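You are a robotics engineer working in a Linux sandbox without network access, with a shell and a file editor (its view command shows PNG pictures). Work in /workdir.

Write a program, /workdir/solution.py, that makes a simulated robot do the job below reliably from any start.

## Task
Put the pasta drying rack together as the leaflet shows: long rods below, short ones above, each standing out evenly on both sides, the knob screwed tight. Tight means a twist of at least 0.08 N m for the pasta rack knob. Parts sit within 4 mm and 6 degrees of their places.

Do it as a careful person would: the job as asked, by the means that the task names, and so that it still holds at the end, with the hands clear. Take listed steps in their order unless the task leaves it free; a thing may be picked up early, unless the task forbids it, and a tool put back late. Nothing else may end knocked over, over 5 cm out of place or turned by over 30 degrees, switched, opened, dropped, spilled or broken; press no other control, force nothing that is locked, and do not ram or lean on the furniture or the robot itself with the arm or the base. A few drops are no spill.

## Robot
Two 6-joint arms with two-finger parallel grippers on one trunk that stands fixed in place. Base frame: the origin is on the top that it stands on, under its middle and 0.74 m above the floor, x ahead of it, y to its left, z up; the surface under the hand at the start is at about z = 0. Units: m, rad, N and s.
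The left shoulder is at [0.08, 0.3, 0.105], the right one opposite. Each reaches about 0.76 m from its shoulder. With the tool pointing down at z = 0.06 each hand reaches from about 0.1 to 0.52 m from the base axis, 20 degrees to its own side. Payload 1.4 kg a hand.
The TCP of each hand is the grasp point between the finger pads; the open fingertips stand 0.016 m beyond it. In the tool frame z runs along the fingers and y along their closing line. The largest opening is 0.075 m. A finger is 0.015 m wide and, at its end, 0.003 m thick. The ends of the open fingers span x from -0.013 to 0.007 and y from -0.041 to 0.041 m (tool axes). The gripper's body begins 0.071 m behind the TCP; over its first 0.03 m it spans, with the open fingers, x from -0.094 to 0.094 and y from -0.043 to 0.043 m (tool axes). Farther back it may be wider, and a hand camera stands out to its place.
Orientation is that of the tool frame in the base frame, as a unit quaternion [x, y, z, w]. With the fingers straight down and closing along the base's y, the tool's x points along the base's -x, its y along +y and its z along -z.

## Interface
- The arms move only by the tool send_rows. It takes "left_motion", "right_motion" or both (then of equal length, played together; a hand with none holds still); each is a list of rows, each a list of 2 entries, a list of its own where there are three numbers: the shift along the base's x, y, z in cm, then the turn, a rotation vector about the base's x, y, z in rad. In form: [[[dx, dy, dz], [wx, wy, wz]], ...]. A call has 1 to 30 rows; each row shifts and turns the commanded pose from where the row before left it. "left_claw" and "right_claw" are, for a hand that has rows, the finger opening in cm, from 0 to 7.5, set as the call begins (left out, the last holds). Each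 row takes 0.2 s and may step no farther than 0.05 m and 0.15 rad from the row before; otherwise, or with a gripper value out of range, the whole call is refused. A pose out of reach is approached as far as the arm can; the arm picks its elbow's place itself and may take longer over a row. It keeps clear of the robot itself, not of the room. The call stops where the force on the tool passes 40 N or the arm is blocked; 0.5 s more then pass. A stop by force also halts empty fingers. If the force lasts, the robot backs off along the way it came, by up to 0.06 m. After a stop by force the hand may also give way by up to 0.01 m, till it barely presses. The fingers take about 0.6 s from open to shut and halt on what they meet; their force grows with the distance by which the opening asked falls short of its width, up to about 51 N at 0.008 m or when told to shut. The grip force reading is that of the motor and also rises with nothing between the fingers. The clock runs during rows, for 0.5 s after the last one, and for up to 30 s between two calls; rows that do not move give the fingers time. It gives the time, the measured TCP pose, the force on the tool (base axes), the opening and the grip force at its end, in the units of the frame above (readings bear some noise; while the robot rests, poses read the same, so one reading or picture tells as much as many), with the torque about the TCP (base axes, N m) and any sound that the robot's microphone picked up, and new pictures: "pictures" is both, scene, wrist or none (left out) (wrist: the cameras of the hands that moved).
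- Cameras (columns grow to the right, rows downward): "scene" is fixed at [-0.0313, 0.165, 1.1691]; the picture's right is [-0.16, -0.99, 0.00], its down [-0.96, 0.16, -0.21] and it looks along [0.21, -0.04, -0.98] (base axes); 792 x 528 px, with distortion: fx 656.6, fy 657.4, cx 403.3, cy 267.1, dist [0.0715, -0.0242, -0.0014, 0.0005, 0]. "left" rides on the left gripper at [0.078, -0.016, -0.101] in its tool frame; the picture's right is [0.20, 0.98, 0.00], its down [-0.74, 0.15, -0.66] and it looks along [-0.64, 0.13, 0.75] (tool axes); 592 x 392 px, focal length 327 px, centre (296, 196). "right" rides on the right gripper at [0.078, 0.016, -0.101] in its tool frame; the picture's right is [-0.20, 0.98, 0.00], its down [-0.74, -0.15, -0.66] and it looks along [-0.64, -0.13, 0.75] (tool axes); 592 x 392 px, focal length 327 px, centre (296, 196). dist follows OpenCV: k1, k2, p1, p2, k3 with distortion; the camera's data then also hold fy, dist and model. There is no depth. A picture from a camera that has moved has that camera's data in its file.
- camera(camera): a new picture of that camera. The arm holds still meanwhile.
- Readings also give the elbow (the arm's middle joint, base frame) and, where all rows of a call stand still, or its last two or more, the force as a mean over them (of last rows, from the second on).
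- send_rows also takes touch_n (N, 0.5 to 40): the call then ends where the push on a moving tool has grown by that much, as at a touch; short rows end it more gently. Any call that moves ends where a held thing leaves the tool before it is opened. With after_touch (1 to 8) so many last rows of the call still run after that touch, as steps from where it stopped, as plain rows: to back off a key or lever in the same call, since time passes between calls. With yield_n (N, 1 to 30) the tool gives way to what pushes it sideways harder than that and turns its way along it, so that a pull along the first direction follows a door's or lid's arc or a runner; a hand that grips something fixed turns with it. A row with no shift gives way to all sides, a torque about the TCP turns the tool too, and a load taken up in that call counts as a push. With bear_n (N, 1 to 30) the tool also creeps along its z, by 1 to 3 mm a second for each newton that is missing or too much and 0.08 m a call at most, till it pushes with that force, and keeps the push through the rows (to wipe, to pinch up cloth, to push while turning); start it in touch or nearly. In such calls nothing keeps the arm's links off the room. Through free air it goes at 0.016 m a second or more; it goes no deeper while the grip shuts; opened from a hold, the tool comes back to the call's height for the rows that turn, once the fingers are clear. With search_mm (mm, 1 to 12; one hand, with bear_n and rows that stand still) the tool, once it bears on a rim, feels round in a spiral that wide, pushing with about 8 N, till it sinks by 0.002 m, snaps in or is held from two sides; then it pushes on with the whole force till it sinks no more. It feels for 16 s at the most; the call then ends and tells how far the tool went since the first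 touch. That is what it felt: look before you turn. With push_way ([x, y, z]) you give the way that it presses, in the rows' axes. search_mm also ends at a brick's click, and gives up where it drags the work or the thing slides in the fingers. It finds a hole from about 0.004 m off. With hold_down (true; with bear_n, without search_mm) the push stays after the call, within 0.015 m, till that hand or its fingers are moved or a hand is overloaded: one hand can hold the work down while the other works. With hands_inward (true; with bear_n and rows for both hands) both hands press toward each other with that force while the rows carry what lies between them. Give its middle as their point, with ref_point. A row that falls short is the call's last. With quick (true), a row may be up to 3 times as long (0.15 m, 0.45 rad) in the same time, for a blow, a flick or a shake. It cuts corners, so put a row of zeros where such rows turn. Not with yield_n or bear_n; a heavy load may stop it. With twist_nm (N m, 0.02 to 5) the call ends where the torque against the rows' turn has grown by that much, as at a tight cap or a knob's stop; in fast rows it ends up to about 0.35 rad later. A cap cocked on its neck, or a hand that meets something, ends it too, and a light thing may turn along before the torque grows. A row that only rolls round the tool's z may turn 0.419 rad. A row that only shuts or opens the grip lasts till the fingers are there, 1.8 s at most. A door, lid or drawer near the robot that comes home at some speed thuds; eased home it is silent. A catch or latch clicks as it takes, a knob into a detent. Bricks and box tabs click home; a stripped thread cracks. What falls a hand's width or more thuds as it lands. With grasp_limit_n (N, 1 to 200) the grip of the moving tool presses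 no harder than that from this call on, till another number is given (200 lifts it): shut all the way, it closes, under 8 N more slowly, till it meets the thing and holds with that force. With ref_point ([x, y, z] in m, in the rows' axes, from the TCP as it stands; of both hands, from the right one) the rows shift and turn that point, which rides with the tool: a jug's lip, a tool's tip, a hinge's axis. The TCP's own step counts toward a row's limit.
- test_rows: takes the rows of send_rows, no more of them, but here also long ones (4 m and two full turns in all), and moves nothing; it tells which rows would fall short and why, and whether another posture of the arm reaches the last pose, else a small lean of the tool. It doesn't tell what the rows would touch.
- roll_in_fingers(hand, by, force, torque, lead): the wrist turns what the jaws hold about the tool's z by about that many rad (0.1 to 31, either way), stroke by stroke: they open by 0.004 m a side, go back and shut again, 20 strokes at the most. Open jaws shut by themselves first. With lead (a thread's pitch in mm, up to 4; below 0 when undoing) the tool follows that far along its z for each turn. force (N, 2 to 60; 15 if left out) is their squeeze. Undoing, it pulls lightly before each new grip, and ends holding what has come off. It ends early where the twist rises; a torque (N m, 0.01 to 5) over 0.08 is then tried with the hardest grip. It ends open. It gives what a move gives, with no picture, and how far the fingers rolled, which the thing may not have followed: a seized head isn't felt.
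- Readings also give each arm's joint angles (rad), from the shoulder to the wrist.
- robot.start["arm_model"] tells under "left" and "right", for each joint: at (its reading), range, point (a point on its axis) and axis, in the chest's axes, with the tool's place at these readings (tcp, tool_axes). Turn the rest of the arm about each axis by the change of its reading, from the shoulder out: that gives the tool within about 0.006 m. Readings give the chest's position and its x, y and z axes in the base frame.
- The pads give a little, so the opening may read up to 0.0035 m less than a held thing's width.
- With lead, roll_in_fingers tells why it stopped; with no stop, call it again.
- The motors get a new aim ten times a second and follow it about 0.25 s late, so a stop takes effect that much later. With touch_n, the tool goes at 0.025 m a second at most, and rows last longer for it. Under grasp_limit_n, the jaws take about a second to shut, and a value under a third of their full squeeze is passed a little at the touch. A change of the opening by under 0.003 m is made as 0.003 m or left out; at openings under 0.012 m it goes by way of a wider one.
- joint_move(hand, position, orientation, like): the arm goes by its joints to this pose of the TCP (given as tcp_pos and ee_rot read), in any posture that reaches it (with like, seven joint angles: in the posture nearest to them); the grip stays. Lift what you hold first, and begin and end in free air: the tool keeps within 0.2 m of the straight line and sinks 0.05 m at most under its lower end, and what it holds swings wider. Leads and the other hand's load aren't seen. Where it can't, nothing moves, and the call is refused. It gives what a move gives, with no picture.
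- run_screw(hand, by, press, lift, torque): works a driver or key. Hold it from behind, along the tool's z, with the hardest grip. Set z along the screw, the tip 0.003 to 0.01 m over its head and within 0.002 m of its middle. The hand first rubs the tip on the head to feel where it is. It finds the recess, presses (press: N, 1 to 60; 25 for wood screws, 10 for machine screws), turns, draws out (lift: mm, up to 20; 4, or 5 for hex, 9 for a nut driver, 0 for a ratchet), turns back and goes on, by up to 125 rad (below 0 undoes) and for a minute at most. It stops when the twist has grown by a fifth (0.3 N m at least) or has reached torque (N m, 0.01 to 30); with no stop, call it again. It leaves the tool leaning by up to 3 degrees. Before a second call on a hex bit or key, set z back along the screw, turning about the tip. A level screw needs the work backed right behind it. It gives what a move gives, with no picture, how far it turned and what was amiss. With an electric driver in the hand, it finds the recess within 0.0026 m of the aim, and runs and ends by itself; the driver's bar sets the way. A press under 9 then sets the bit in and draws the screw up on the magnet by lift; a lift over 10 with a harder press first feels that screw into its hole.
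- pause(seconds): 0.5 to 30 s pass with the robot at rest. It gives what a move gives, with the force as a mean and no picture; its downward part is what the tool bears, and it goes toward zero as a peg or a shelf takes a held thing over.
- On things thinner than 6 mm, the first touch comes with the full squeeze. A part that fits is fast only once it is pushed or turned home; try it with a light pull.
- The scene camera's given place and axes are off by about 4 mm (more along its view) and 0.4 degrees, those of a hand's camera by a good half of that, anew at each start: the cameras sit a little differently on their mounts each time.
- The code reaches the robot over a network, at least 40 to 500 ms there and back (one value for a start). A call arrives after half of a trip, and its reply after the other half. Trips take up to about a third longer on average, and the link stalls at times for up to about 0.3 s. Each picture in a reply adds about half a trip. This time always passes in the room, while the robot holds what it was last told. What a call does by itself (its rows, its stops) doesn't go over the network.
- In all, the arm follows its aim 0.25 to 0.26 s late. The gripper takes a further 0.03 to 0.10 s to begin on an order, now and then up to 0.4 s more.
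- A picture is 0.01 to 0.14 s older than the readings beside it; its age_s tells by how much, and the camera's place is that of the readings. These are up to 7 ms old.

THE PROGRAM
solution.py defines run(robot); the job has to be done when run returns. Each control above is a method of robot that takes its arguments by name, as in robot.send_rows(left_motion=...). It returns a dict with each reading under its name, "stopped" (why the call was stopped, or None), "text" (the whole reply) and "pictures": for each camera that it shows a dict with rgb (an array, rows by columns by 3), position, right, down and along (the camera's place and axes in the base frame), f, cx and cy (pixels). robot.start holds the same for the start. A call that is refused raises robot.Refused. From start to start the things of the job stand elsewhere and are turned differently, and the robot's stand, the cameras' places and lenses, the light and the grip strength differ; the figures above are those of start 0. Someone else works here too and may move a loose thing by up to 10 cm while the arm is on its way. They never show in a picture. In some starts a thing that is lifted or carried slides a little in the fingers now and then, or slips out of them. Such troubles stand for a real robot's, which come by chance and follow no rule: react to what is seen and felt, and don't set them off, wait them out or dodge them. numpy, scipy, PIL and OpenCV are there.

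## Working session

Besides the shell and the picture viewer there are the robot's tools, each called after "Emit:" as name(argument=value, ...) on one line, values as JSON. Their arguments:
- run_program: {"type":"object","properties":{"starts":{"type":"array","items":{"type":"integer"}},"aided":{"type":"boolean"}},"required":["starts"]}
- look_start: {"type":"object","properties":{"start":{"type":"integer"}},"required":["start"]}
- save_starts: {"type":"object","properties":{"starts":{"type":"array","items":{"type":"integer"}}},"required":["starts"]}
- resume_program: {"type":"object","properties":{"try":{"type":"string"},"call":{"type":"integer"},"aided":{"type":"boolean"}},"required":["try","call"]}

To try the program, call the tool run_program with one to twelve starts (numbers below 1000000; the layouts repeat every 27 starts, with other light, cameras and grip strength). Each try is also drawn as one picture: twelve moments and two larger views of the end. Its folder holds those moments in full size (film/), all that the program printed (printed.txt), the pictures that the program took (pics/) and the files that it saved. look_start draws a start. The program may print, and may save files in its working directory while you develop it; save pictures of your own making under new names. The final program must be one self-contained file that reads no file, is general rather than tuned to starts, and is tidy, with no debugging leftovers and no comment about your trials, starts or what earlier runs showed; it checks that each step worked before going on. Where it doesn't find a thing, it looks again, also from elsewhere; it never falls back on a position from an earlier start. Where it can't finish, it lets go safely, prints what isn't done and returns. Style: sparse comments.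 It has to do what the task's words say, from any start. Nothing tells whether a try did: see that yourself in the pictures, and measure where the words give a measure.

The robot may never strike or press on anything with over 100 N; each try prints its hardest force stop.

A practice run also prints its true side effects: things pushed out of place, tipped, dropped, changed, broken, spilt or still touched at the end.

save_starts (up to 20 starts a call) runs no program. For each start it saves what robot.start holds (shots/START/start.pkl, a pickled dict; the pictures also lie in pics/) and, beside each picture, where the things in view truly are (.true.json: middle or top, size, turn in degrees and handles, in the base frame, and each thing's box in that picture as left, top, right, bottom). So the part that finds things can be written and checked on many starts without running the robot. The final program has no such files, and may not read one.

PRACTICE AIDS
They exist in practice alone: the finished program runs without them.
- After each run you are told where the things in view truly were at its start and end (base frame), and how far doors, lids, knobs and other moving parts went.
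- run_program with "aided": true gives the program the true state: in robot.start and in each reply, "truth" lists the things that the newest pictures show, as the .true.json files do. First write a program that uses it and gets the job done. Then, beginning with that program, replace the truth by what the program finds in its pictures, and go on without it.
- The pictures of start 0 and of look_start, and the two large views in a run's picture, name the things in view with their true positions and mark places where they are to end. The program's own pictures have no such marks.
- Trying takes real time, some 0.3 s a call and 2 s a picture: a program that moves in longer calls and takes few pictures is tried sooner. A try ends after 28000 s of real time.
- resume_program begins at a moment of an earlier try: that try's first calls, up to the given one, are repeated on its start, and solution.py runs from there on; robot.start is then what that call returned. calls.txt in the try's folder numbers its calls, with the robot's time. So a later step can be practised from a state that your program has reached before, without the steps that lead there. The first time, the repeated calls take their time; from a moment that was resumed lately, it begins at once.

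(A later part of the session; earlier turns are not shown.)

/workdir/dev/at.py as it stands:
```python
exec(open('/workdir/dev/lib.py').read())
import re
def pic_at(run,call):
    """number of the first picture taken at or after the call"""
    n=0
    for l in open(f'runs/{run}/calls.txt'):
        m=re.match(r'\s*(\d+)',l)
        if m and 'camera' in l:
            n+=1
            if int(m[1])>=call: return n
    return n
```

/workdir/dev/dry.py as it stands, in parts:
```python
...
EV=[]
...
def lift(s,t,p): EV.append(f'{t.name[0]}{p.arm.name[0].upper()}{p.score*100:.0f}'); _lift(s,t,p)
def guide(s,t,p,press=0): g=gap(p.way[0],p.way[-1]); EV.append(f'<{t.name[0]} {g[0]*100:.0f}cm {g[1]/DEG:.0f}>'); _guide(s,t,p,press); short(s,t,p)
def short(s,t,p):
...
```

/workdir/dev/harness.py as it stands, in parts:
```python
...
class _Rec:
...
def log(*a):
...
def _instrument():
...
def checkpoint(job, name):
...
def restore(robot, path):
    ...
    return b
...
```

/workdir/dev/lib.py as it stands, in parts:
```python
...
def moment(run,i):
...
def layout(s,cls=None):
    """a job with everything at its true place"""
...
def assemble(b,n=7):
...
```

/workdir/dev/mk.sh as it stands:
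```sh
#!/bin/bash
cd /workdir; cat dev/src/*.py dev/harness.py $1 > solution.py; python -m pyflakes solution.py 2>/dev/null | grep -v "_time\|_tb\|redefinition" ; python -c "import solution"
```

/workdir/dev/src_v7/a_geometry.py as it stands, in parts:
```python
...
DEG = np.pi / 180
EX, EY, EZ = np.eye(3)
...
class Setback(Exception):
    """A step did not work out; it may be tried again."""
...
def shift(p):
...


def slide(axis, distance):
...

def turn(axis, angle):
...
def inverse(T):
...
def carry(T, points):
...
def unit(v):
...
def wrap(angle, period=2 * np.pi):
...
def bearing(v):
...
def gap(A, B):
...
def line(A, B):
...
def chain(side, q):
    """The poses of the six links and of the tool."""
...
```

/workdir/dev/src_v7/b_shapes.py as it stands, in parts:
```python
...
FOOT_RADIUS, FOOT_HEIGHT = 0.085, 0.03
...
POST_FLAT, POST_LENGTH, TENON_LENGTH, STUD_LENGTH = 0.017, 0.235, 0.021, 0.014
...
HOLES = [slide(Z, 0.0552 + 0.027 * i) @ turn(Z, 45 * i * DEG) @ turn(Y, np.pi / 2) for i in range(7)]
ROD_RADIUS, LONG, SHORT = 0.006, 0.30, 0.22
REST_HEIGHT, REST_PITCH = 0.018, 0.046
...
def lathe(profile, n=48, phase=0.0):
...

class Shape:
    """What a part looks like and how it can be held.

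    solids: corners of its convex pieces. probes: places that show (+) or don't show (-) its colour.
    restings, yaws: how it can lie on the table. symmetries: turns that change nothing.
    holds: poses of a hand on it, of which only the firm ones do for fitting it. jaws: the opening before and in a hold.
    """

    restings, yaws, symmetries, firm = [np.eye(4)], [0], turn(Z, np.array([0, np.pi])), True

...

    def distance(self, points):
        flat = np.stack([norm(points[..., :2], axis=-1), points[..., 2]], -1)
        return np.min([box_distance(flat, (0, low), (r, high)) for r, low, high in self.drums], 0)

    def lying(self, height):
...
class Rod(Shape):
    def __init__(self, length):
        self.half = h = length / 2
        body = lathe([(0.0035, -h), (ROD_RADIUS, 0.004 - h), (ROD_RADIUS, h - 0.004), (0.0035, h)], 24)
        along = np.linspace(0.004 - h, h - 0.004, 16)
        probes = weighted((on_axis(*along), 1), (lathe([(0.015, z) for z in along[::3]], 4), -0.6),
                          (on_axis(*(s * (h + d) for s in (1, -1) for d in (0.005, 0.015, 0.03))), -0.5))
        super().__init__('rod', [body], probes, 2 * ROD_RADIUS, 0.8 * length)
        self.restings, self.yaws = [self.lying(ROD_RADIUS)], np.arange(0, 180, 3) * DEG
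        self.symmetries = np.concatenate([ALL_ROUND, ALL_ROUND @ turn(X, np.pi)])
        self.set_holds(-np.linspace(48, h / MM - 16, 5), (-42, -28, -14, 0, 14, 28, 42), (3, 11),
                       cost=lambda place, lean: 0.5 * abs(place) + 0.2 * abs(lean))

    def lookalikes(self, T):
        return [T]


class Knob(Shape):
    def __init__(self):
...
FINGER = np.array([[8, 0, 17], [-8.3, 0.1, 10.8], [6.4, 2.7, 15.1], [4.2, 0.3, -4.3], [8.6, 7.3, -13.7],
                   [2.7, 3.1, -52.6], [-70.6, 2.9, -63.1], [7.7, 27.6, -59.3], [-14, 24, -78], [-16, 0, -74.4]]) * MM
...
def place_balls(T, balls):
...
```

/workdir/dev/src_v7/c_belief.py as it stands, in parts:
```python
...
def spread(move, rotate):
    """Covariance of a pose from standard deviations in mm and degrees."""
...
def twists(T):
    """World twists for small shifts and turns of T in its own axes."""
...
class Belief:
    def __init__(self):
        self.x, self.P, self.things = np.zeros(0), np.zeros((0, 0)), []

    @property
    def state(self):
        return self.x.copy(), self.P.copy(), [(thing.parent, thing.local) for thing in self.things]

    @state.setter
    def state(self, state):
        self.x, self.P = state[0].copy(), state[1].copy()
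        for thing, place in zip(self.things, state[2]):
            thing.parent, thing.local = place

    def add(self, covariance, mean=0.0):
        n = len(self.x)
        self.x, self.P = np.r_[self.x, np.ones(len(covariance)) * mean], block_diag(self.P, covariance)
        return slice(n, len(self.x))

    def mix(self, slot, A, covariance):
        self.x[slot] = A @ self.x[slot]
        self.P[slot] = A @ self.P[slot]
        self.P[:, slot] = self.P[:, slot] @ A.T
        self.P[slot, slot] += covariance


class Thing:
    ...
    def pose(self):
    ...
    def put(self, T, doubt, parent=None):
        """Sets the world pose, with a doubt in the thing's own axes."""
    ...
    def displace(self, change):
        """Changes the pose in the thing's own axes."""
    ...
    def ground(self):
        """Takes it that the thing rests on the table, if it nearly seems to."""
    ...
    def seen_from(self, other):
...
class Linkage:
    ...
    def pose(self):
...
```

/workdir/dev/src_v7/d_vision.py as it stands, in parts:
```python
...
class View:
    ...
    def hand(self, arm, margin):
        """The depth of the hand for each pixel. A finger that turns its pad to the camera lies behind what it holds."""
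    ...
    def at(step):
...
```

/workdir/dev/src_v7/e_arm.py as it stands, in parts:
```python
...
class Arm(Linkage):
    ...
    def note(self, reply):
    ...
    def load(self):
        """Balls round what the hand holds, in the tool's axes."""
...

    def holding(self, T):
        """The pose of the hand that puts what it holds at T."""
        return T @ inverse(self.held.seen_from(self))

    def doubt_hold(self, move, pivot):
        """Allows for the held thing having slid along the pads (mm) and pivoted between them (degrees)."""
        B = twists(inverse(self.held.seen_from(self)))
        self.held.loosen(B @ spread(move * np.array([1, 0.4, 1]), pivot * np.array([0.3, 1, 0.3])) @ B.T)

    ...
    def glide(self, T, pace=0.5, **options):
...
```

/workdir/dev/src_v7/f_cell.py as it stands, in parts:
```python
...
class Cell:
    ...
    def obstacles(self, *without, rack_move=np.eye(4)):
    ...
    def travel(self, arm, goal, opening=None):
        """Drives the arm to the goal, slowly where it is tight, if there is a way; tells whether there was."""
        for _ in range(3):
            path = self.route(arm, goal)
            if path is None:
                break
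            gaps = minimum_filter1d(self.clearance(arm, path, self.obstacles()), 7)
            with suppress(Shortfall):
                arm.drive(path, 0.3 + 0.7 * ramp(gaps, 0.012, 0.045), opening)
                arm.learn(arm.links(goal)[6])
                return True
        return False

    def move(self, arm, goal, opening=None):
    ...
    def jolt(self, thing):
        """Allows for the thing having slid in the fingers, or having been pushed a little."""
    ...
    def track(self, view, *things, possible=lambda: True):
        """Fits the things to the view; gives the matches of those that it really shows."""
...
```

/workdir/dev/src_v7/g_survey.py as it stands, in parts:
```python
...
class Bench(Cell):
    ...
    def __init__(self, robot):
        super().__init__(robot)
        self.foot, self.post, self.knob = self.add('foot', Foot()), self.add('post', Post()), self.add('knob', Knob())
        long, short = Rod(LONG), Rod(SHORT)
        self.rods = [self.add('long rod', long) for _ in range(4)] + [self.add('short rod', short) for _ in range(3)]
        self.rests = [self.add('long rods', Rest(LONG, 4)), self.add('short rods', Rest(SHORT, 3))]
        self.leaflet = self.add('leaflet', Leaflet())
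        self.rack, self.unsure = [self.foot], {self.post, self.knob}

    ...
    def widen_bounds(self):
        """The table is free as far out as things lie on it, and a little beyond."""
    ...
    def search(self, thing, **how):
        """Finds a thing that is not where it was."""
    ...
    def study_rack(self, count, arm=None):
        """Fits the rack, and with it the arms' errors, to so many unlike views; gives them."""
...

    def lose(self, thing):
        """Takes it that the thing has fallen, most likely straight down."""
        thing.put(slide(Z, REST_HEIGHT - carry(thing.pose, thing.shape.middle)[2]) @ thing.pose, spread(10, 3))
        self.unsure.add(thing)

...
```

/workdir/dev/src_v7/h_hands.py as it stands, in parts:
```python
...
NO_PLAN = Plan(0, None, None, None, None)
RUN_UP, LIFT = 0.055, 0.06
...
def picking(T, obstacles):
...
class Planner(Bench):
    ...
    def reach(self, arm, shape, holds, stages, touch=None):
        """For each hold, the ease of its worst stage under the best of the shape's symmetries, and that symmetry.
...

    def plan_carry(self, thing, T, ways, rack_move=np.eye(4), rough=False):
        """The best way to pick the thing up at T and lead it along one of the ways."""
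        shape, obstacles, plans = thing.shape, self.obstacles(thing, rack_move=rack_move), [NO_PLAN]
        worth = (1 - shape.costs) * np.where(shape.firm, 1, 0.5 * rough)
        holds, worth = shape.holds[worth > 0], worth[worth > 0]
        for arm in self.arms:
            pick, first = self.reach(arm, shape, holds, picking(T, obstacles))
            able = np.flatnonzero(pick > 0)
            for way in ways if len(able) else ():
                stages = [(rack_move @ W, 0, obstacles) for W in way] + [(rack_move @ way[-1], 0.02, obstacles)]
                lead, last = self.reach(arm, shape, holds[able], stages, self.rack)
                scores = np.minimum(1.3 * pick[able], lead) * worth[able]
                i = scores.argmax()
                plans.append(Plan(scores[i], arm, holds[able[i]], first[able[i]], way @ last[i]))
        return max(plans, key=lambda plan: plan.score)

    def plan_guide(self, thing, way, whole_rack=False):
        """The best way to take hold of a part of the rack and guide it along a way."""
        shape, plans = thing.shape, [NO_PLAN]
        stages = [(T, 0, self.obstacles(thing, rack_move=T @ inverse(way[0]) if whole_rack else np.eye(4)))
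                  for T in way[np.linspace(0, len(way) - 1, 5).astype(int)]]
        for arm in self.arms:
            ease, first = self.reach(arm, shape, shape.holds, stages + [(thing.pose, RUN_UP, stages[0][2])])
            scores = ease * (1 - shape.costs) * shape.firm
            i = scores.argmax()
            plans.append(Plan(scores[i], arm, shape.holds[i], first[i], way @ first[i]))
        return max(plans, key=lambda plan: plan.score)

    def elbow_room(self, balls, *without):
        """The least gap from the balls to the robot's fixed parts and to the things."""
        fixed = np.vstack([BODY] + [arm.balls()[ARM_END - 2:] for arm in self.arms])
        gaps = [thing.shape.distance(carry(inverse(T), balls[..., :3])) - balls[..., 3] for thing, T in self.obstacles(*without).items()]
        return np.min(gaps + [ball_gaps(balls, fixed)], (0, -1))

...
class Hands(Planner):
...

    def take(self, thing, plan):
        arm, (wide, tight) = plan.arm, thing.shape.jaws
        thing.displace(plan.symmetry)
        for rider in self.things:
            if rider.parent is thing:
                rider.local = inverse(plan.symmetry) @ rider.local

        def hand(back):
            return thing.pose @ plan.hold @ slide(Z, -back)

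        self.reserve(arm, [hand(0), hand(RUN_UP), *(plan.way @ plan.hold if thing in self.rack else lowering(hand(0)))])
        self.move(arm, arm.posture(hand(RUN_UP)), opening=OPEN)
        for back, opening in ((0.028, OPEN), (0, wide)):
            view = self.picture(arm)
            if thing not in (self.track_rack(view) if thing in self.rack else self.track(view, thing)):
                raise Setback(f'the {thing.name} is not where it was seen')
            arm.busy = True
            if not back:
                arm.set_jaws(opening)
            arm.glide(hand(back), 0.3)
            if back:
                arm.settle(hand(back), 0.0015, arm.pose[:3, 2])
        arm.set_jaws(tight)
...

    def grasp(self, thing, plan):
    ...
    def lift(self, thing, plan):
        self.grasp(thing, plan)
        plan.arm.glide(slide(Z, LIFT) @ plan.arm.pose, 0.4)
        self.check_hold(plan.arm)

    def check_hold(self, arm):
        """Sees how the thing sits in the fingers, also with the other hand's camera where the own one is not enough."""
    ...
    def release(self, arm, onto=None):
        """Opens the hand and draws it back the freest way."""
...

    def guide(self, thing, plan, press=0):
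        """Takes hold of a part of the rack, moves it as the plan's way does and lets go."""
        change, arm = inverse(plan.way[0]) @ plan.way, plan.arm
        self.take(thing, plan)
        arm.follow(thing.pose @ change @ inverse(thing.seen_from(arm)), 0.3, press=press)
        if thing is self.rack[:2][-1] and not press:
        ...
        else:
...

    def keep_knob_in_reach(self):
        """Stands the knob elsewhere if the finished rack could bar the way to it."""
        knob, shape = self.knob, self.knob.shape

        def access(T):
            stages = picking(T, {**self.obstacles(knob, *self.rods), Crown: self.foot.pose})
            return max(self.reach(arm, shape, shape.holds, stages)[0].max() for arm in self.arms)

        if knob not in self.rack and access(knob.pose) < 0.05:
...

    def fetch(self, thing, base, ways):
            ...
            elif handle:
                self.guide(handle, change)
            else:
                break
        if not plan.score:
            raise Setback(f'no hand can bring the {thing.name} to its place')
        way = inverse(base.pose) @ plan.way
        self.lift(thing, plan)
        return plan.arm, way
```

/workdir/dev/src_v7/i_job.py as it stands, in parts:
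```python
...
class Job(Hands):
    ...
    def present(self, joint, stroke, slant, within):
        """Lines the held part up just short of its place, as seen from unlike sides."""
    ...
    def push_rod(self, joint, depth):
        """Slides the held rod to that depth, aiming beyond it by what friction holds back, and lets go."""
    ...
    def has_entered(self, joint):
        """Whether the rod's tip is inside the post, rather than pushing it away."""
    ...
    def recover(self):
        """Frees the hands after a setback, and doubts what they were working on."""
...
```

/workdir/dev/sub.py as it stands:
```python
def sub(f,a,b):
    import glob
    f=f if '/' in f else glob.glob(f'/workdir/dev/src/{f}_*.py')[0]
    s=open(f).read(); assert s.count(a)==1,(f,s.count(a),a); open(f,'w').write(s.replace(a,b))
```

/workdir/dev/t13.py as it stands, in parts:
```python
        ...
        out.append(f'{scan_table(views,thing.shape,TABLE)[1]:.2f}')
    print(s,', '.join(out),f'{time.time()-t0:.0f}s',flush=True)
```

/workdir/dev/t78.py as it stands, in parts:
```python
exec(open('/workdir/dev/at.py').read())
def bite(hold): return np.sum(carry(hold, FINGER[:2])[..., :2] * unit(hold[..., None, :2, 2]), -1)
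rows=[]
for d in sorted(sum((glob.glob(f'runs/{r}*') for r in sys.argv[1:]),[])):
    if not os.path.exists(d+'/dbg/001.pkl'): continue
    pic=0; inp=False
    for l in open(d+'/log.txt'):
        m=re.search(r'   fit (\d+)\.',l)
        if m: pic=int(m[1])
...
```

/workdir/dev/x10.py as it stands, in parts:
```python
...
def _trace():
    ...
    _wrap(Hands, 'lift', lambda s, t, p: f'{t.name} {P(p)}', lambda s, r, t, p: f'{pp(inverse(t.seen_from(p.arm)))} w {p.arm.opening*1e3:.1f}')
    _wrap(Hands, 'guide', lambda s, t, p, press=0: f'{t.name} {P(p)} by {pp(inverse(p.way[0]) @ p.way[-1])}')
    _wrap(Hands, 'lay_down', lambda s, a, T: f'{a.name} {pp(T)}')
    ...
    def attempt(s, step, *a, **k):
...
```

```bash
cd /workdir; cat > /tmp/e.py <<'E'
exec(open('/workdir/dev/sub.py').read())
sub('b',"""class Shape:
""",'''def bite(hold):
    """How far the fingertips reach past the axis of the part that they hold."""
    return np.sum(carry(hold, FINGER[:2])[..., :2] * unit(hold[..., None, :2, 2]), -1).max(-1)


class Shape:
''')
sub('b',"""    def distance(self, points):
        flat = np.stack(""",'''    def spare_bite(self, hold):
        """How much deeper the hold is than it has to be to last."""
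        return np.inf

    def distance(self, points):
        flat = np.stack(''')
sub('b',"""                       cost=lambda place, lean: 0.5 * abs(place) + 0.2 * abs(lean))
""","""                       cost=lambda place, lean: 0.5 * abs(place) + 0.2 * abs(lean))
        self.holds = self.holds @ slide(Z, np.maximum(ROD_RADIUS - bite(self.holds), 0))
        self.firm = self.spare_bite(self.holds) > 0.005 * (abs(self.holds[:, 2, 3]) > 0.1)

    def spare_bite(self, hold):
        return bite(hold) - 0.002 - 0.025 * abs(hold[..., 2, 3])
""")
sub('b',"""        self.restings, self.yaws = [self.lying(ROD_RADIUS)], np.arange(0, 180, 3) * DEG
""","""        self.restings, self.yaws, self.jaws = [self.lying(ROD_RADIUS)], np.arange(0, 180, 3) * DEG, (0.032, 0)
""")
sub('h','''    def plan_carry(self''','''    def access(self, shape, T, obstacles):
        """How easily a part could be picked up at T."""
        return max(self.reach(arm, shape, shape.holds, picking(T, obstacles))[0].max() for arm in self.arms)

    def plan_carry(self''')
sub('h','''    def elbow_room(self''','''    def plan_rescue(self, thing):
        """The best way to nip a thing that cannot be picked up, one finger leaning on the table, and drag it to where it can."""
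        shape, ends = thing.shape, shift(lathe([(0.1, 0), (0.05, 0)], 10)) @ thing.pose
        ways = [slide(Z, 0.007) @ line(thing.pose, T) for T in ends if self.access(shape, T, self.obstacles(thing)) > 0.15]
        plans = [self.plan_guide(thing, way) for way in ways if self.elbow_room(place_balls(way[2:], shape.balls), thing).min() > 0]
        return max([NO_PLAN] + plans, key=lambda plan: plan.score)

    def elbow_room(self''')
sub('h','''        self.grasp(thing, plan)
        plan.arm.glide(slide(Z, LIFT) @ plan.arm.pose, 0.4)
        self.check_hold(plan.arm)
''','''        """Lifts the thing, but sets it back if it hangs by the very fingertips."""
        self.grasp(thing, plan)
        arm, spot = plan.arm, thing.pose
        arm.glide(slide(Z, LIFT) @ arm.pose, 0.4)
        self.check_hold(arm)
        if thing.shape.spare_bite(arm.hold) < -0.0015 * self.set_back.count(thing):
            self.set_back.append(thing)
            arm.glide(shift(carry(spot - thing.pose, arm.hold[2, 3] * EZ)) @ arm.pose, 0.25)
            self.release(arm)
            self.lose(thing, spot)
            raise Setback(f'the {thing.name} was not held deep enough')
''')
sub('h','''        knob, shape = self.knob, self.knob.shape

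        def access(T):
            stages = picking(T, {**self.obstacles(knob, *self.rods), Crown: self.foot.pose})
            return max(self.reach(arm, shape, shape.holds, stages)[0].max() for arm in self.arms)
''','''        knob = self.knob

        def access(T):
            return self.access(knob.shape, T, {**self.obstacles(knob, *self.rods), Crown: self.foot.pose})
''')
sub('h','''                self.guide(handle, change)
            else:
                break
''','''                self.guide(handle, change)
            elif not plan.score and (change := self.plan_rescue(thing)).score:
                self.guide(thing, change)
                self.lose(thing, thing.pose)
            else:
                break
''')
sub('g','''    def lose(self, thing):
        """Takes it that the thing has fallen, most likely straight down."""
        thing.put(slide(Z, REST_HEIGHT - carry(thing.pose, thing.shape.middle)[2]) @ thing.pose, spread(10, 3))
''','''    def lose(self, thing, T=None):
        """Takes it that the thing lies somewhere near T, or else that it has fallen, most likely straight down."""
        fallen = slide(Z, REST_HEIGHT - carry(thing.pose, thing.shape.middle)[2]) @ thing.pose
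        thing.put(fallen if T is None else T, spread(10, 3))
''')
sub('g',"self.rack, self.unsure = [self.foot], {self.post, self.knob}","self.rack, self.unsure, self.set_back = [self.foot], {self.post, self.knob}, []")
sub('e','''    def holding(self, T):
        """The pose of the hand that puts what it holds at T."""
        return T @ inverse(self.held.seen_from(self))
''','''    @property
    def hold(self):
        return inverse(self.held.seen_from(self))

    def holding(self, T):
        """The pose of the hand that puts what it holds at T."""
        return T @ self.hold
''')
sub('e',"B = twists(inverse(self.held.seen_from(self)))","B = twists(self.hold)")
sub('i','''        for _ in range(3):
            self.present(joint, stroke, 0.3, 0.0008)
            arm.glide(joint.hand(0.016), 0.08)
            if self.has_entered(joint):
                break
            arm.glide(joint.hand(-0.025), 0.2)
            self.jolt(post)
        else:
            raise Setback(f'the {rod.name} does not go in')
        self.push_rod(joint, stroke)
''','''        for _ in range(3):
            self.present(joint, stroke, 0.3, 0.0008)
            arm.glide(joint.hand(0.016), 0.08)
            if self.has_entered(joint):
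                return self.push_rod(joint, stroke)
            arm.glide(joint.hand(-0.025), 0.2)
            self.jolt(post)
            if shape.spare_bite(arm.hold) < 0:
                break
        raise Setback(f'the {rod.name} does not go in')
''')
E
python /tmp/e.py; grep -n "inverse(.*seen_from" dev/src/*.py; cat > dev/t79.py <<'E'
import sys
ARGS=sys.argv[1:]; sys.argv[1:]=[]
exec(open('/workdir/dev/dry.py').read())
def att(b,f,*a):
    for k in range(3):
        try:
            if k: b.recover()
            return f(*a) or True
        except Setback as e: EV.append(f'!!{str(e)[:30]}!!')
def case(b,k,T):
    EV.clear(); t0=time.time(); z=spread(1,0.3)
    b.rods[k].put(T,z); ok=att(b,b.fit_rod,k)
    print('OK  ' if ok else 'FAIL',k,np.round(b.foot.pose[:2,3],2),np.round(T[:2,3],2),round(bearing(T[:3,2])/DEG),' '.join(EV),f'{time.time()-t0:.0f}s',flush=True)
if ARGS[0]=='134':
    b=layout(26); z=spread(1,0.3); b.foot.put(shift([0.377,0.153,0])@turn(Z,-53*DEG),z); assemble(b,6); b.rack=[b.foot,b.post,*b.rods[:6]]
    b.leaflet.put(shift([0.63,0.347,0])@turn(Z,7*DEG)@slide(X,-0.0965),z)
    for r in (b.rods[0],b.rods[6]): print(len(r.shape.holds),r.shape.firm.sum(),np.unique(np.round(bite(r.shape.holds)*1e3,1)))
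    case(b,6,shift([0.597,-0.034,0])@turn(Z,-77*DEG)@b.rods[6].shape.restings[0])
else:
  for seed in range(int(ARGS[0]),int(ARGS[1])):
    rng=np.random.default_rng(seed); b=layout(rng.integers(27)); k=rng.choice([3,6]); assemble(b,k); b.rack=[b.foot,b.post,*b.rods[:k]]; sh=b.rods[k].shape
    while True:
        T=shift([rng.uniform(0.08,0.68),b.foot.pose[1,3]+rng.uniform(-0.4,0.4),0])@turn(Z,rng.uniform(0,7))@sh.restings[0]
        if b.elbow_room(place_balls(T,sh.balls),b.rods[k])>-0.002: break
    print(seed,end=' '); case(b,k,T)
E
timeout 500 python dev/t79.py 134
```

```text
dev/src/e_arm.py:34:        return inverse(self.held.seen_from(self))
dev/src/f_cell.py:180:            tools = cameras @ inverse(arm.camera.seen_from(arm))
dev/src/h_hands.py:224:        arm.follow(thing.pose @ change @ inverse(thing.seen_from(arm)), 0.3, press=press)
dev/src/i_job.py:21:        off = carry(inverse(self.mouth) @ self.thing.seen_from(self.base), self.tip) - self.tip
124 98 [ 5.7  5.8  5.9  6.   7.8  9.1  9.8 10.8 11.4 11.6 14.  15.5 15.8 16.1]
125 124 [ 5.7  5.8  5.9  6.   7.8  9.1  9.8 10.8 11.4 11.6 14.  15.5 15.8 16.1]
OK   6 [0.38 0.15] [ 0.6  -0.03] -77 <s 10cm 0> sR14 LAY sL44 110s
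```

```bash
cd /workdir; diff -r dev/src_v7 dev/src | grep -c '^[<>]'; cmp solution.py dev/solution_036.py && echo same; tail -3 runs/036_start134/calls.txt; ls runs | tail -3; ps aux | grep "dev/t" | head -3
```

```text
72
same
478 1561.9 s camera
479 1595.5 s send_rows
480 1600.3 s send_rows
036_start133
036_start134
036_start135
agent    12650  0.0  0.0   4320  2652 ?        S    14:22   0:00 grep dev/t
```

Emit:
save_starts(starts=[134])

```text
shots/134: start.pkl, pics/000_scene.true.json, pics/000_right.true.json, pics/000_left.true.json
```

```bash
cd /workdir; (sed '/^_run = run/,$d' dev/x10.py; cat <<'E'
TRIES = 3
def run(robot):
    _instrument(); _trace()
    try:
        rec = _Rec(robot); now = robot.start; rec.start = _pk.load(open('/workdir/shots/134/start.pkl', 'rb'))
        b = Job(rec); rec.start = now
        for a in b.arms: a.note(now); a.aim, a.aim_doubt = chain(a.side, a.read)[6], 20
        P = lambda x, y, d: shift([x, y, 0]) @ turn(Z, d * DEG); z = spread(0.5, 0.3)
        b.foot.put(P(0.377, 0.153, -53), spread([5, 5, 0.2], [0.05, 0.05, 1]))
        b.post.put(b.foot.pose @ slide(Z, FOOT_HEIGHT), z, b.foot)
        for rod, H in zip(b.rods[:6], HOLES): rod.put(b.post.pose @ H, spread([0.4, 0.4, 2], 1), b.post)
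        b.rack = [b.foot, b.post, *b.rods[:6]]
        b.rods[6].put(P(0.597, -0.034, -77) @ b.rods[6].shape.restings[0], spread(8, 3))
        b.knob.put(P(0.081, -0.114, 0), spread(8, 1)); b.leaflet.put(P(0.63, 0.347, 7) @ slide(X, -0.0965), z)
        b.rests[0].put(P(0.219, 0.473, -113), z); b.rests[1].put(P(0.289, -0.087, -84), z)
        b.widen_bounds(); b.unsure = {b.rods[6], b.knob}
        for a in b.arms: b.study_rack(6, a)
        checkpoint(b, 'ready')
        b.attempt(b.fit_rod, 6)
    except Exception: log(_tb.format_exc()); print(_tb.format_exc()[-600:])
E
) > dev/x11.py; dev/mk.sh dev/x11.py
```

```text
(no output)
```

Emit:
resume_program(try="036_start134", call=480, aided=true)

```text
start 134: the program ran to its end; ended at 1885 s after 68 calls; force stops 0; side effects: none; picture: runs/038_start134/film.png
truly, at the start (base frame, m): pasta rack foot middle [0.375, 0.159, 0.015], turned -101.0 degrees; pasta rack post middle [0.437, -0.094, 0.017], turned -122.0 degrees; long drying rod middle [0.176, 0.491, 0.018], turned -113.0 degrees; long drying rod middle [0.219, 0.473, 0.018], turned -113.0 degrees; long drying rod middle [0.261, 0.455, 0.018], turned -113.0 degrees; long drying rod middle [0.303, 0.436, 0.018], turned -113.0 degrees; short drying rod middle [0.243, -0.092, 0.018], turned -84.0 degrees; short drying rod middle [0.289, -0.087, 0.018], turned -84.0 degrees; short drying rod middle [0.335, -0.083, 0.018], turned -84.0 degrees; pasta rack knob middle [0.081, -0.114, 0.016], turned 64.0 degrees; long rod rest middle [0.24, 0.464, 0.009], turned -113.0 degrees; short rod rest middle [0.289, -0.087, 0.009], turned -84.0 degrees
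truly, at the end (base frame, m): pasta rack foot middle [0.377, 0.153, 0.015], turned -53.0 degrees; pasta rack post middle [0.377, 0.153, 0.144], turned 128.0 degrees; long drying rod middle [0.378, 0.152, 0.139], turned 38.0 degrees; long drying rod middle [0.378, 0.153, 0.166], turned -97.0 degrees; long drying rod middle [0.376, 0.153, 0.112], turned 173.0 degrees; long drying rod middle [0.379, 0.151, 0.085], turned 128.0 degrees; short drying rod middle [0.377, 0.152, 0.193], turned -52.0 degrees; short drying rod middle [0.717, -0.002, 0.006], turned -75.0 degrees; pasta rack knob middle [0.081, -0.114, 0.016], turned 64.0 degrees; pasta rack leaflet middle [0.632, 0.345, 0.133], turned -83.0 degrees; short rod rest middle [0.288, -0.088, 0.009], turned -84.0 degrees
the hand missed the short rod; trying again
no hand can bring the short rod to its place; trying again
ption:

Traceback (most recent call last):
  File "solution.py", line 2278, in run
    b.attempt(b.fit_rod, 6)
    ~~~~~~~~~^^^^^^^^^^^^^^
  File "solution.py", line 2258, in attempt
    t0 = _time.process_time(); r = _attempt(s, step, *a, **{**k, 'tries': TRIES}); checkpoint(s, step.__name__ + ''.join(map(str, a[:1])) + 'b' * (s.knob in s.rack and bool(a))); return r
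                                   ~~~~~~~~^^^^^^^^^^^^^^^^^^^^^^^^^^^^^^^^^^^^^^
  File "solution.py", line 2144, in attempt
    raise Defeat(setback) from setback
<run_path>.Defeat: no hand can bring the short rod to its place
```

```bash
cd /workdir; grep -v "   fit " runs/038_start134/log.txt | cut -c1-230 | head -24; grep "   fit " runs/038_start134/log.txt | awk -F'[][ ]' '$2>=30 && $2<=44' | cut -c1-130
```

```text
[28 1703s] CHECKPOINT ready
[28 1703s] study short rod
[32 1720s] study done True [598.2 -35.4   6.   59.7  75.3 -59.3]
[32 1720s] guide short rod right 0.17 hold [-11.    0.  -48.  127.3   0.  127.3] by [-46.3  79.7 -38.7   0.    0.    0. ]
[42 1770s] SETBACK the hand missed the short rod @ fit_rod/thread_rod/fetch/guide/take 
      TRUTH foot(377,153,15 y-53 t0) post(377,153,144 y128 t0) lrod(378,152,139 y38 t36) lrod(378,153,166 y-97 t54) lrod(376,153,112 y173 t18) lrod(379,151,85 y128 t36) srod(377,152,193 y-52 t54) srod(378,152,220 y171 t72) srod(66
[42 1770s] recover 
[42 1770s] release right
[48 1788s] study short rod
[50 1794s] study done False [597.9 -35.1   5.9 -87.   37.7  56.9]
[50 1794s] search short rod
[51 1794s] park left
[52 1802s] park right
[54 1807s] study short rod
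[58 1821s] study done True [717.8  -2.    6.5 -79.9  61.1  80.5]
[58 1821s] SETBACK no hand can bring the short rod to its place @ run/attempt/attempt/fit_rod/thread_rod/fetch 
      TRUTH foot(377,153,15 y-53 t0) post(377,153,144 y128 t0) lrod(378,152,139 y38 t36) lrod(378,153,166 y-97 t54) lrod(376,153,112 y173 t18) lrod(379,151,85 y128 t36) srod(377,152,193 y-52 t54) srod(378,152,220 y171 t72) srod(71
[58 1821s] recover 
[62 1862s] study short rod
[68 1884s] study done True [717.3  -4.8   6.4 -80.1  60.6  81.1]
[68 1884s] SETBACK no hand can bring the short rod to its place @ run/attempt/attempt/fit_rod/thread_rod/fetch 
      TRUTH foot(377,153,15 y-53 t0) post(377,153,144 y128 t0) lrod(378,152,139 y38 t36) lrod(378,153,166 y-97 t54) lrod(376,153,112 y173 t18) lrod(379,151,85 y128 t36) srod(377,152,193 y-52 t54) srod(378,152,220 y171 t72) srod(71
[68 1884s] Traceback (most recent call last):
  File "solution.py", line 2141, in attempt
[30 1712s]    fit 13.1 right surprise 0 short rod n126 0.96/1.00 d2.3
[30 1712s]    fit 13.2 right surprise 0 short rod n126 0.96/1.00 d2.3
[30 1712s]    fit 13.3 right surprise 0 short rod n126 0.96/1.00 d2.3
[30 1712s]    fit 13.4 right surprise 0 short rod n126 0.96/1.00 d2.3
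[32 1720s]    fit 14.1 left surprise 2 short rod n99 0.82/0.91 d3.0
[32 1720s]    fit 14.2 left surprise 2 short rod n99 0.82/0.91 d3.0
[32 1720s]    fit 14.3 left surprise 0 short rod n98 0.82/0.88 d2.8
[32 1720s]    fit 14.4 left surprise 0 short rod n98 0.82/0.88 d2.8
[32 1720s]    fit 14.5 left surprise 2 short rod n99 0.82/0.91 d3.0
[32 1720s]    fit 14.6 left surprise 2 short rod n99 0.82/0.91 d3.0
[34 1754s]    fit 15.1 right surprise 1 short rod n82 1.00/1.00 d0.2
[34 1754s]    fit 15.2 right surprise 1 short rod n82 1.00/1.00 d0.2
[39 1764s]    fit 16.1 right surprise 2 short rod n85 1.00/1.00 d1.0
[39 1764s]    fit 16.2 right surprise 2 short rod n85 1.00/1.00 d1.0
```

View /workdir/runs/038_start134/film.png

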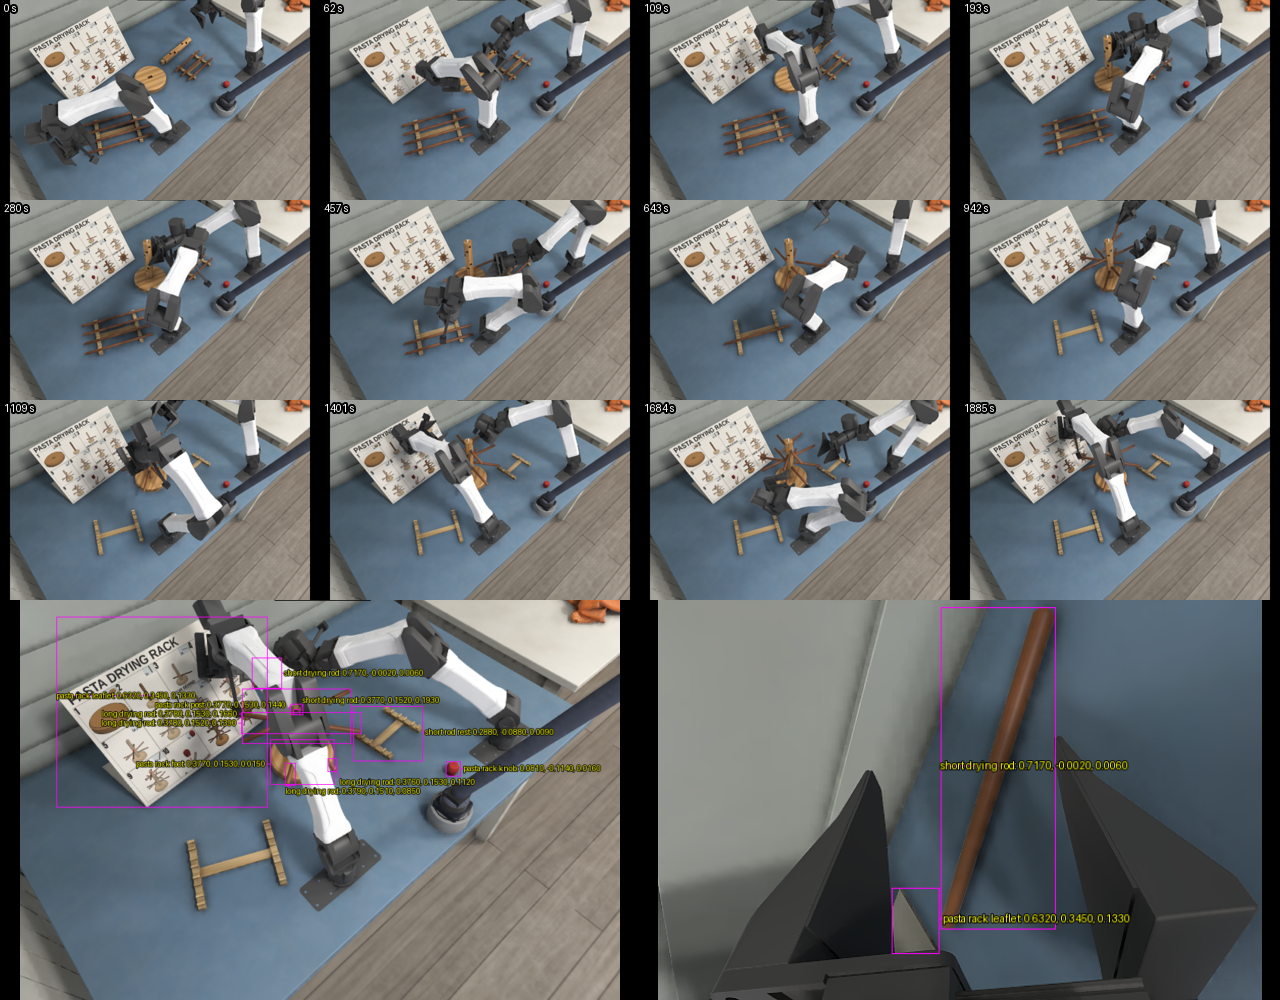

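```bash
cd /workdir; cat > /tmp/e.py <<'E'
exec(open('/workdir/dev/sub.py').read())
s=open('/workdir/dev/src/h_hands.py').read()
a=s.index('    def plan_rescue'); b=s.index('    def elbow_room')
sub('h',s[a:b],'')
sub('h','''        for arm in self.arms:
            ease, first = self.reach(arm, shape, shape.holds, stages + [(thing.pose, RUN_UP, stages[0][2])])
''','''        stages.append((way[sum(gap(way, thing.pose)).argmin()], RUN_UP, stages[0][2]))
        for arm in self.arms:
            ease, first = self.reach(arm, shape, shape.holds, stages)
''')
sub('h','''    def take(self, thing, plan):
        arm, (wide, tight) = plan.arm, thing.shape.jaws
''','''    def take(self, thing, plan, jaws=None):
        arm, (wide, tight) = plan.arm, jaws or thing.shape.jaws
''')
sub('h','''    def guide(self, thing, plan, press=0):
        """Takes hold of a part of the rack, moves it as the plan's way does and lets go."""
        change, arm = inverse(plan.way[0]) @ plan.way, plan.arm
        self.take(thing, plan)
''','''    def guide(self, thing, plan, press=0, jaws=None):
        """Takes hold of a part, moves it as the plan's way does and lets go."""
        change, arm = inverse(plan.way[0]) @ plan.way, plan.arm
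        self.take(thing, plan, jaws)
''')
sub('h','"""The best way to take hold of a part of the rack and guide it along a way."""','"""The best way to take hold of a part and guide it along a way."""')
sub('h','''    def keep_knob_in_reach(self):''','''    def rescue(self, rod):
        """Nips a rod that cannot be picked up, one finger leaning on the table, and drags it to where it can."""
        shape, ends = rod.shape, shift(lathe([(0.12, 0), (0.06, 0)], 10)) @ rod.pose
        ways = [slide(Z, 0.007) @ line(rod.pose, T) for T in ends if self.access(shape, T, self.obstacles(rod)) > 0.15]
        ways = [way for way in ways if self.elbow_room(place_balls(way[2:], shape.balls), rod).min() > 0]
        offers = [(self.plan_guide(rod, way @ roll), roll) for way in ways for roll in turn(Z, np.array([0, 5, 10]) * DEG)]
        plan, roll = max(offers, key=lambda offer: offer[0].score, default=(NO_PLAN, None))
        if not plan.score:
            raise Setback(f'no hand can get at the {rod.name}')
        rod.displace(roll)
        self.guide(rod, plan, jaws=(shape.width + 0.008, shape.width - 0.003))
        self.lose(rod, rod.pose)

    def keep_knob_in_reach(self):''')
sub('h','''            elif not plan.score and (change := self.plan_rescue(thing)).score:
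                self.guide(thing, change)
                self.lose(thing, thing.pose)
''','''            elif thing in self.rods and not plan.score:
                self.rescue(thing)
''')
E
python /tmp/e.py; sed -i 's/lambda s, t, p, press=0:/lambda s, t, p, **k:/' dev/x10.py dev/x11.py; sed -i 's/def guide(s,t,p,press=0)/def guide(s,t,p,**k)/; s/_guide(s,t,p,press)/_guide(s,t,p,**k)/' dev/dry.py
(sed '/^_run = run/,$d' dev/x10.py; cat <<'E'
TRIES = 2
def run(robot):
    try:
        b = restore(robot, '038_start134/ck_ready'); _trace()
        b.attempt(b.fit_rod, 6)
    except Exception: log(_tb.format_exc()); print(_tb.format_exc()[-200:])
E
) > dev/x12.py; dev/mk.sh dev/x12.py; grep -n " 170[0-9]\.[0-9] s" runs/038_start134/calls.txt; timeout 400 python dev/t79.py 134 | tail -1
```

```text
507:507 1703.1 s send_rows
508:508 1703.4 s camera
OK   6 [0.38 0.15] [ 0.6  -0.03] -77 <s 12cm 0> sR23 LAY sR35 99s
```

Emit:
resume_program(try="038_start134", call=508, aided=true)

```text
start 134: the program ran to its end; ended at 2225 s after 137 calls; force stops 0; side effects: none; picture: runs/039_start134/film.png
truly, at the start (base frame, m): pasta rack foot middle [0.375, 0.159, 0.015], turned -101.0 degrees; pasta rack post middle [0.437, -0.094, 0.017], turned -122.0 degrees; long drying rod middle [0.176, 0.491, 0.018], turned -113.0 degrees; long drying rod middle [0.219, 0.473, 0.018], turned -113.0 degrees; long drying rod middle [0.261, 0.455, 0.018], turned -113.0 degrees; long drying rod middle [0.303, 0.436, 0.018], turned -113.0 degrees; short drying rod middle [0.243, -0.092, 0.018], turned -84.0 degrees; short drying rod middle [0.289, -0.087, 0.018], turned -84.0 degrees; short drying rod middle [0.335, -0.083, 0.018], turned -84.0 degrees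; pasta rack knob middle [0.081, -0.114, 0.016], turned 64.0 degrees; long rod rest middle [0.24, 0.464, 0.009], turned -113.0 degrees; short rod rest middle [0.289, -0.087, 0.009], turned -84.0 degrees
truly, at the end (base frame, m): pasta rack foot middle [0.377, 0.153, 0.015], turned -53.0 degrees; pasta rack post middle [0.377, 0.153, 0.144], turned 128.0 degrees; long drying rod middle [0.378, 0.152, 0.139], turned 38.0 degrees; long drying rod middle [0.377, 0.153, 0.166], turned -97.0 degrees; long drying rod middle [0.376, 0.152, 0.112], turned 173.0 degrees; long drying rod middle [0.379, 0.151, 0.085], turned 128.0 degrees; short drying rod middle [0.377, 0.152, 0.193], turned -52.0 degrees; short drying rod middle [0.378, 0.152, 0.22], turned 171.0 degrees; short drying rod middle [0.377, 0.153, 0.247], turned -142.0 degrees; pasta rack knob middle [0.081, -0.114, 0.016], turned 64.0 degrees; pasta rack leaflet middle [0.63, 0.347, 0.133], turned -83.0 degrees; short rod rest middle [0.288, -0.088, 0.009], turned -84.0 degrees; long rod rest middle [0.239, 0.464, 0.009], turned -113.0 degrees
the right arm stopped: stopped in row 8 (right hand): the held thing left the tool; the commanded pose is now the measured one; trying again
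```

```bash
cd /workdir; grep -v "   fit \|TRUTH\|glance\|settle" runs/039_start134/log.txt | cut -c1-200 | head -50
```

```text
[0 0s] study short rod
[4 1716s] study done True [597.6 -34.7   6.   59.8  75.1 -59.5]
[4 1716s] guide short rod right 0.37 hold [-11.    0.  -59.5 127.3   0.  127.3] by [-39.9 109.9  27.    0.    0.    0. ]
[12 1766s] release right
[14 1770s] study short rod
[18 1782s] study done True [481.3 -32.8   5.6 -83.6  50.1  67.9]
[18 1782s] lift short rod right 0.14 hold [ -8.2   0.  -55.4   0.   48.    0. ]
[29 1836s] lift done [-10.1   0.4 -55.2   0.8  47.8   0.1] w 10.6
[29 1836s] lay_down right [ 463.7 -317.6    8.    23.8   87.7  -23.8]
[32 1848s] release right
[34 1852s] study short rod
[38 1864s] study done True [ 463.7 -315.6    4.9   24.    87.3  -24.1]
[38 1864s] lift short rod right 0.31 hold [-11.   0. -48.   0.  90.   0.]
[50 1919s] lift done [-11.    0.1 -47.7   0.4  90.   -0.2] w 10.6
[50 1919s] lay_down right [ 216.3 -341.     8.   -60.9   74.3   60.9]
[53 1929s] release right
[55 1933s] study short rod
[60 1948s] study done True [ 215.4 -340.2    4.8  -60.9   74.3   60.9]
[60 1948s] lift short rod right 0.33 hold [-11.   0. -48.   0.  90.   0.]
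[60 1948s] park left
[69 2002s]   !! {'stopped': 'stopped in row 8 (right hand): the held thing left the tool; the commanded pose is now the measured one', 'stopped in row 8 (right hand)': 'the held thing left the tool; t
[69 2002s] SETBACK the right arm stopped: stopped in row 8 (right hand): the held thing left the tool; the commanded pose is now the measured one @ lift/glide/follow/drive/send 
[69 2002s] recover 
[74 2013s] study short rod
[78 2023s] study done True [ 217.6 -346.6    4.7  -61.6   73.7   61.8]
[78 2023s] lift short rod right 0.28 hold [-11.   0. -48.   0.  90.   0.]
[89 2079s] lift done [-12.6   0.1 -48.    0.2  90.4  -0.2] w 10.6
[89 2079s] lay_down right [141.3  66.5   8.  -76.6  64.2  76.6]
[89 2079s] park left
[94 2098s] release right
[96 2102s] study short rod
[100 2114s] study done True [139.7  67.8   5.2 -77.   64.   76.9]
[100 2114s] lift short rod left 0.37 hold [-11.    0.  -48.  127.3   0.  127.3]
[100 2114s] park right
[113 2146s] lift done [-11.4  -0.5 -49.  127.    0.  127.5] w 10.6
[113 2146s] present short rod
[127 2195s] has_entered progress [15.7  1.3] doubt [0.4  0.79 0.62]
[128 2195s] has_entered done True
[128 2195s] push_rod left 127.0
[131 2205s] leave progress [127.    0.3] doubt [0.53 0.24 0.43]
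[131 2205s] release left
[133 2211s] measure short rod
[137 2225s] measure done [ -0.6   0.3 216.6  87.6  23.3 -23.6] foot [376.9 149.9   0.3  -0.1   0.1 -52.7]
[137 2225s] CHECKPOINT fit_rod6
```

```bash
cd /workdir; cat > dev/t80.py <<'E'
exec(open('/workdir/dev/at.py').read())
d='runs/039_start134'; pic=0; P=[]
for l in open(d+'/log.txt'):
    m=re.search(r'   fit (\d+)\.',l)
    if m: pic=int(m[1])
    if 'study done' in l: P.append(pic)
for p in P[1:]:
    b,v,o=moment(d,p); rod=b.rods[6]; b.track(v,rod); sh=rod.shape
    stroke=sh.half+POST_FLAT; ways=b.post.pose@HOLES[6]@turn(X,np.array([[0],[np.pi]]))@slide(Z,np.linspace(-stroke-0.025,0,5))
    def show(): return f'z {rod.pose[2,3]*1e3:.1f} tilt {rod.pose[2,2]/DEG:.2f} roll {wrap(bearing(rod.pose[2,:2]),15*DEG)/DEG:.1f} score {b.plan_carry(rod,rod.pose,ways).score:.2f}'
    a=show(); rod.ground(); c=show(); rod.put(slide(Z,0.006-rod.pose[2,3])@rod.pose,spread(1,1)); print(p,a,'|',c,'|',show())
E
python dev/t80.py
```

```text
6 z 4.9 tilt 0.42 roll 4.1 score 0.09 | z 5.6 tilt 0.15 roll 0.0 score 0.19 | z 6.0 tilt 0.15 roll 0.0 score 0.22
12 z 3.1 tilt 0.27 roll -1.1 score 0.00 | z 4.9 tilt 0.33 roll -0.0 score 0.22 | z 6.0 tilt 0.33 roll -0.0 score 0.32
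19 z 2.3 tilt 0.28 roll 0.6 score 0.00 | z 4.8 tilt -0.01 roll 0.0 score 0.24 | z 6.0 tilt -0.01 roll 0.0 score 0.35
25 z 2.6 tilt 1.14 roll 0.6 score 0.17 | z 4.7 tilt 0.20 roll -0.0 score 0.25 | z 6.0 tilt 0.20 roll -0.0 score 0.36
32 z 4.2 tilt 0.01 roll 0.1 score 0.26 | z 5.2 tilt -0.05 roll 0.0 score 0.37 | z 6.0 tilt -0.05 roll 0.0 score 0.44
```

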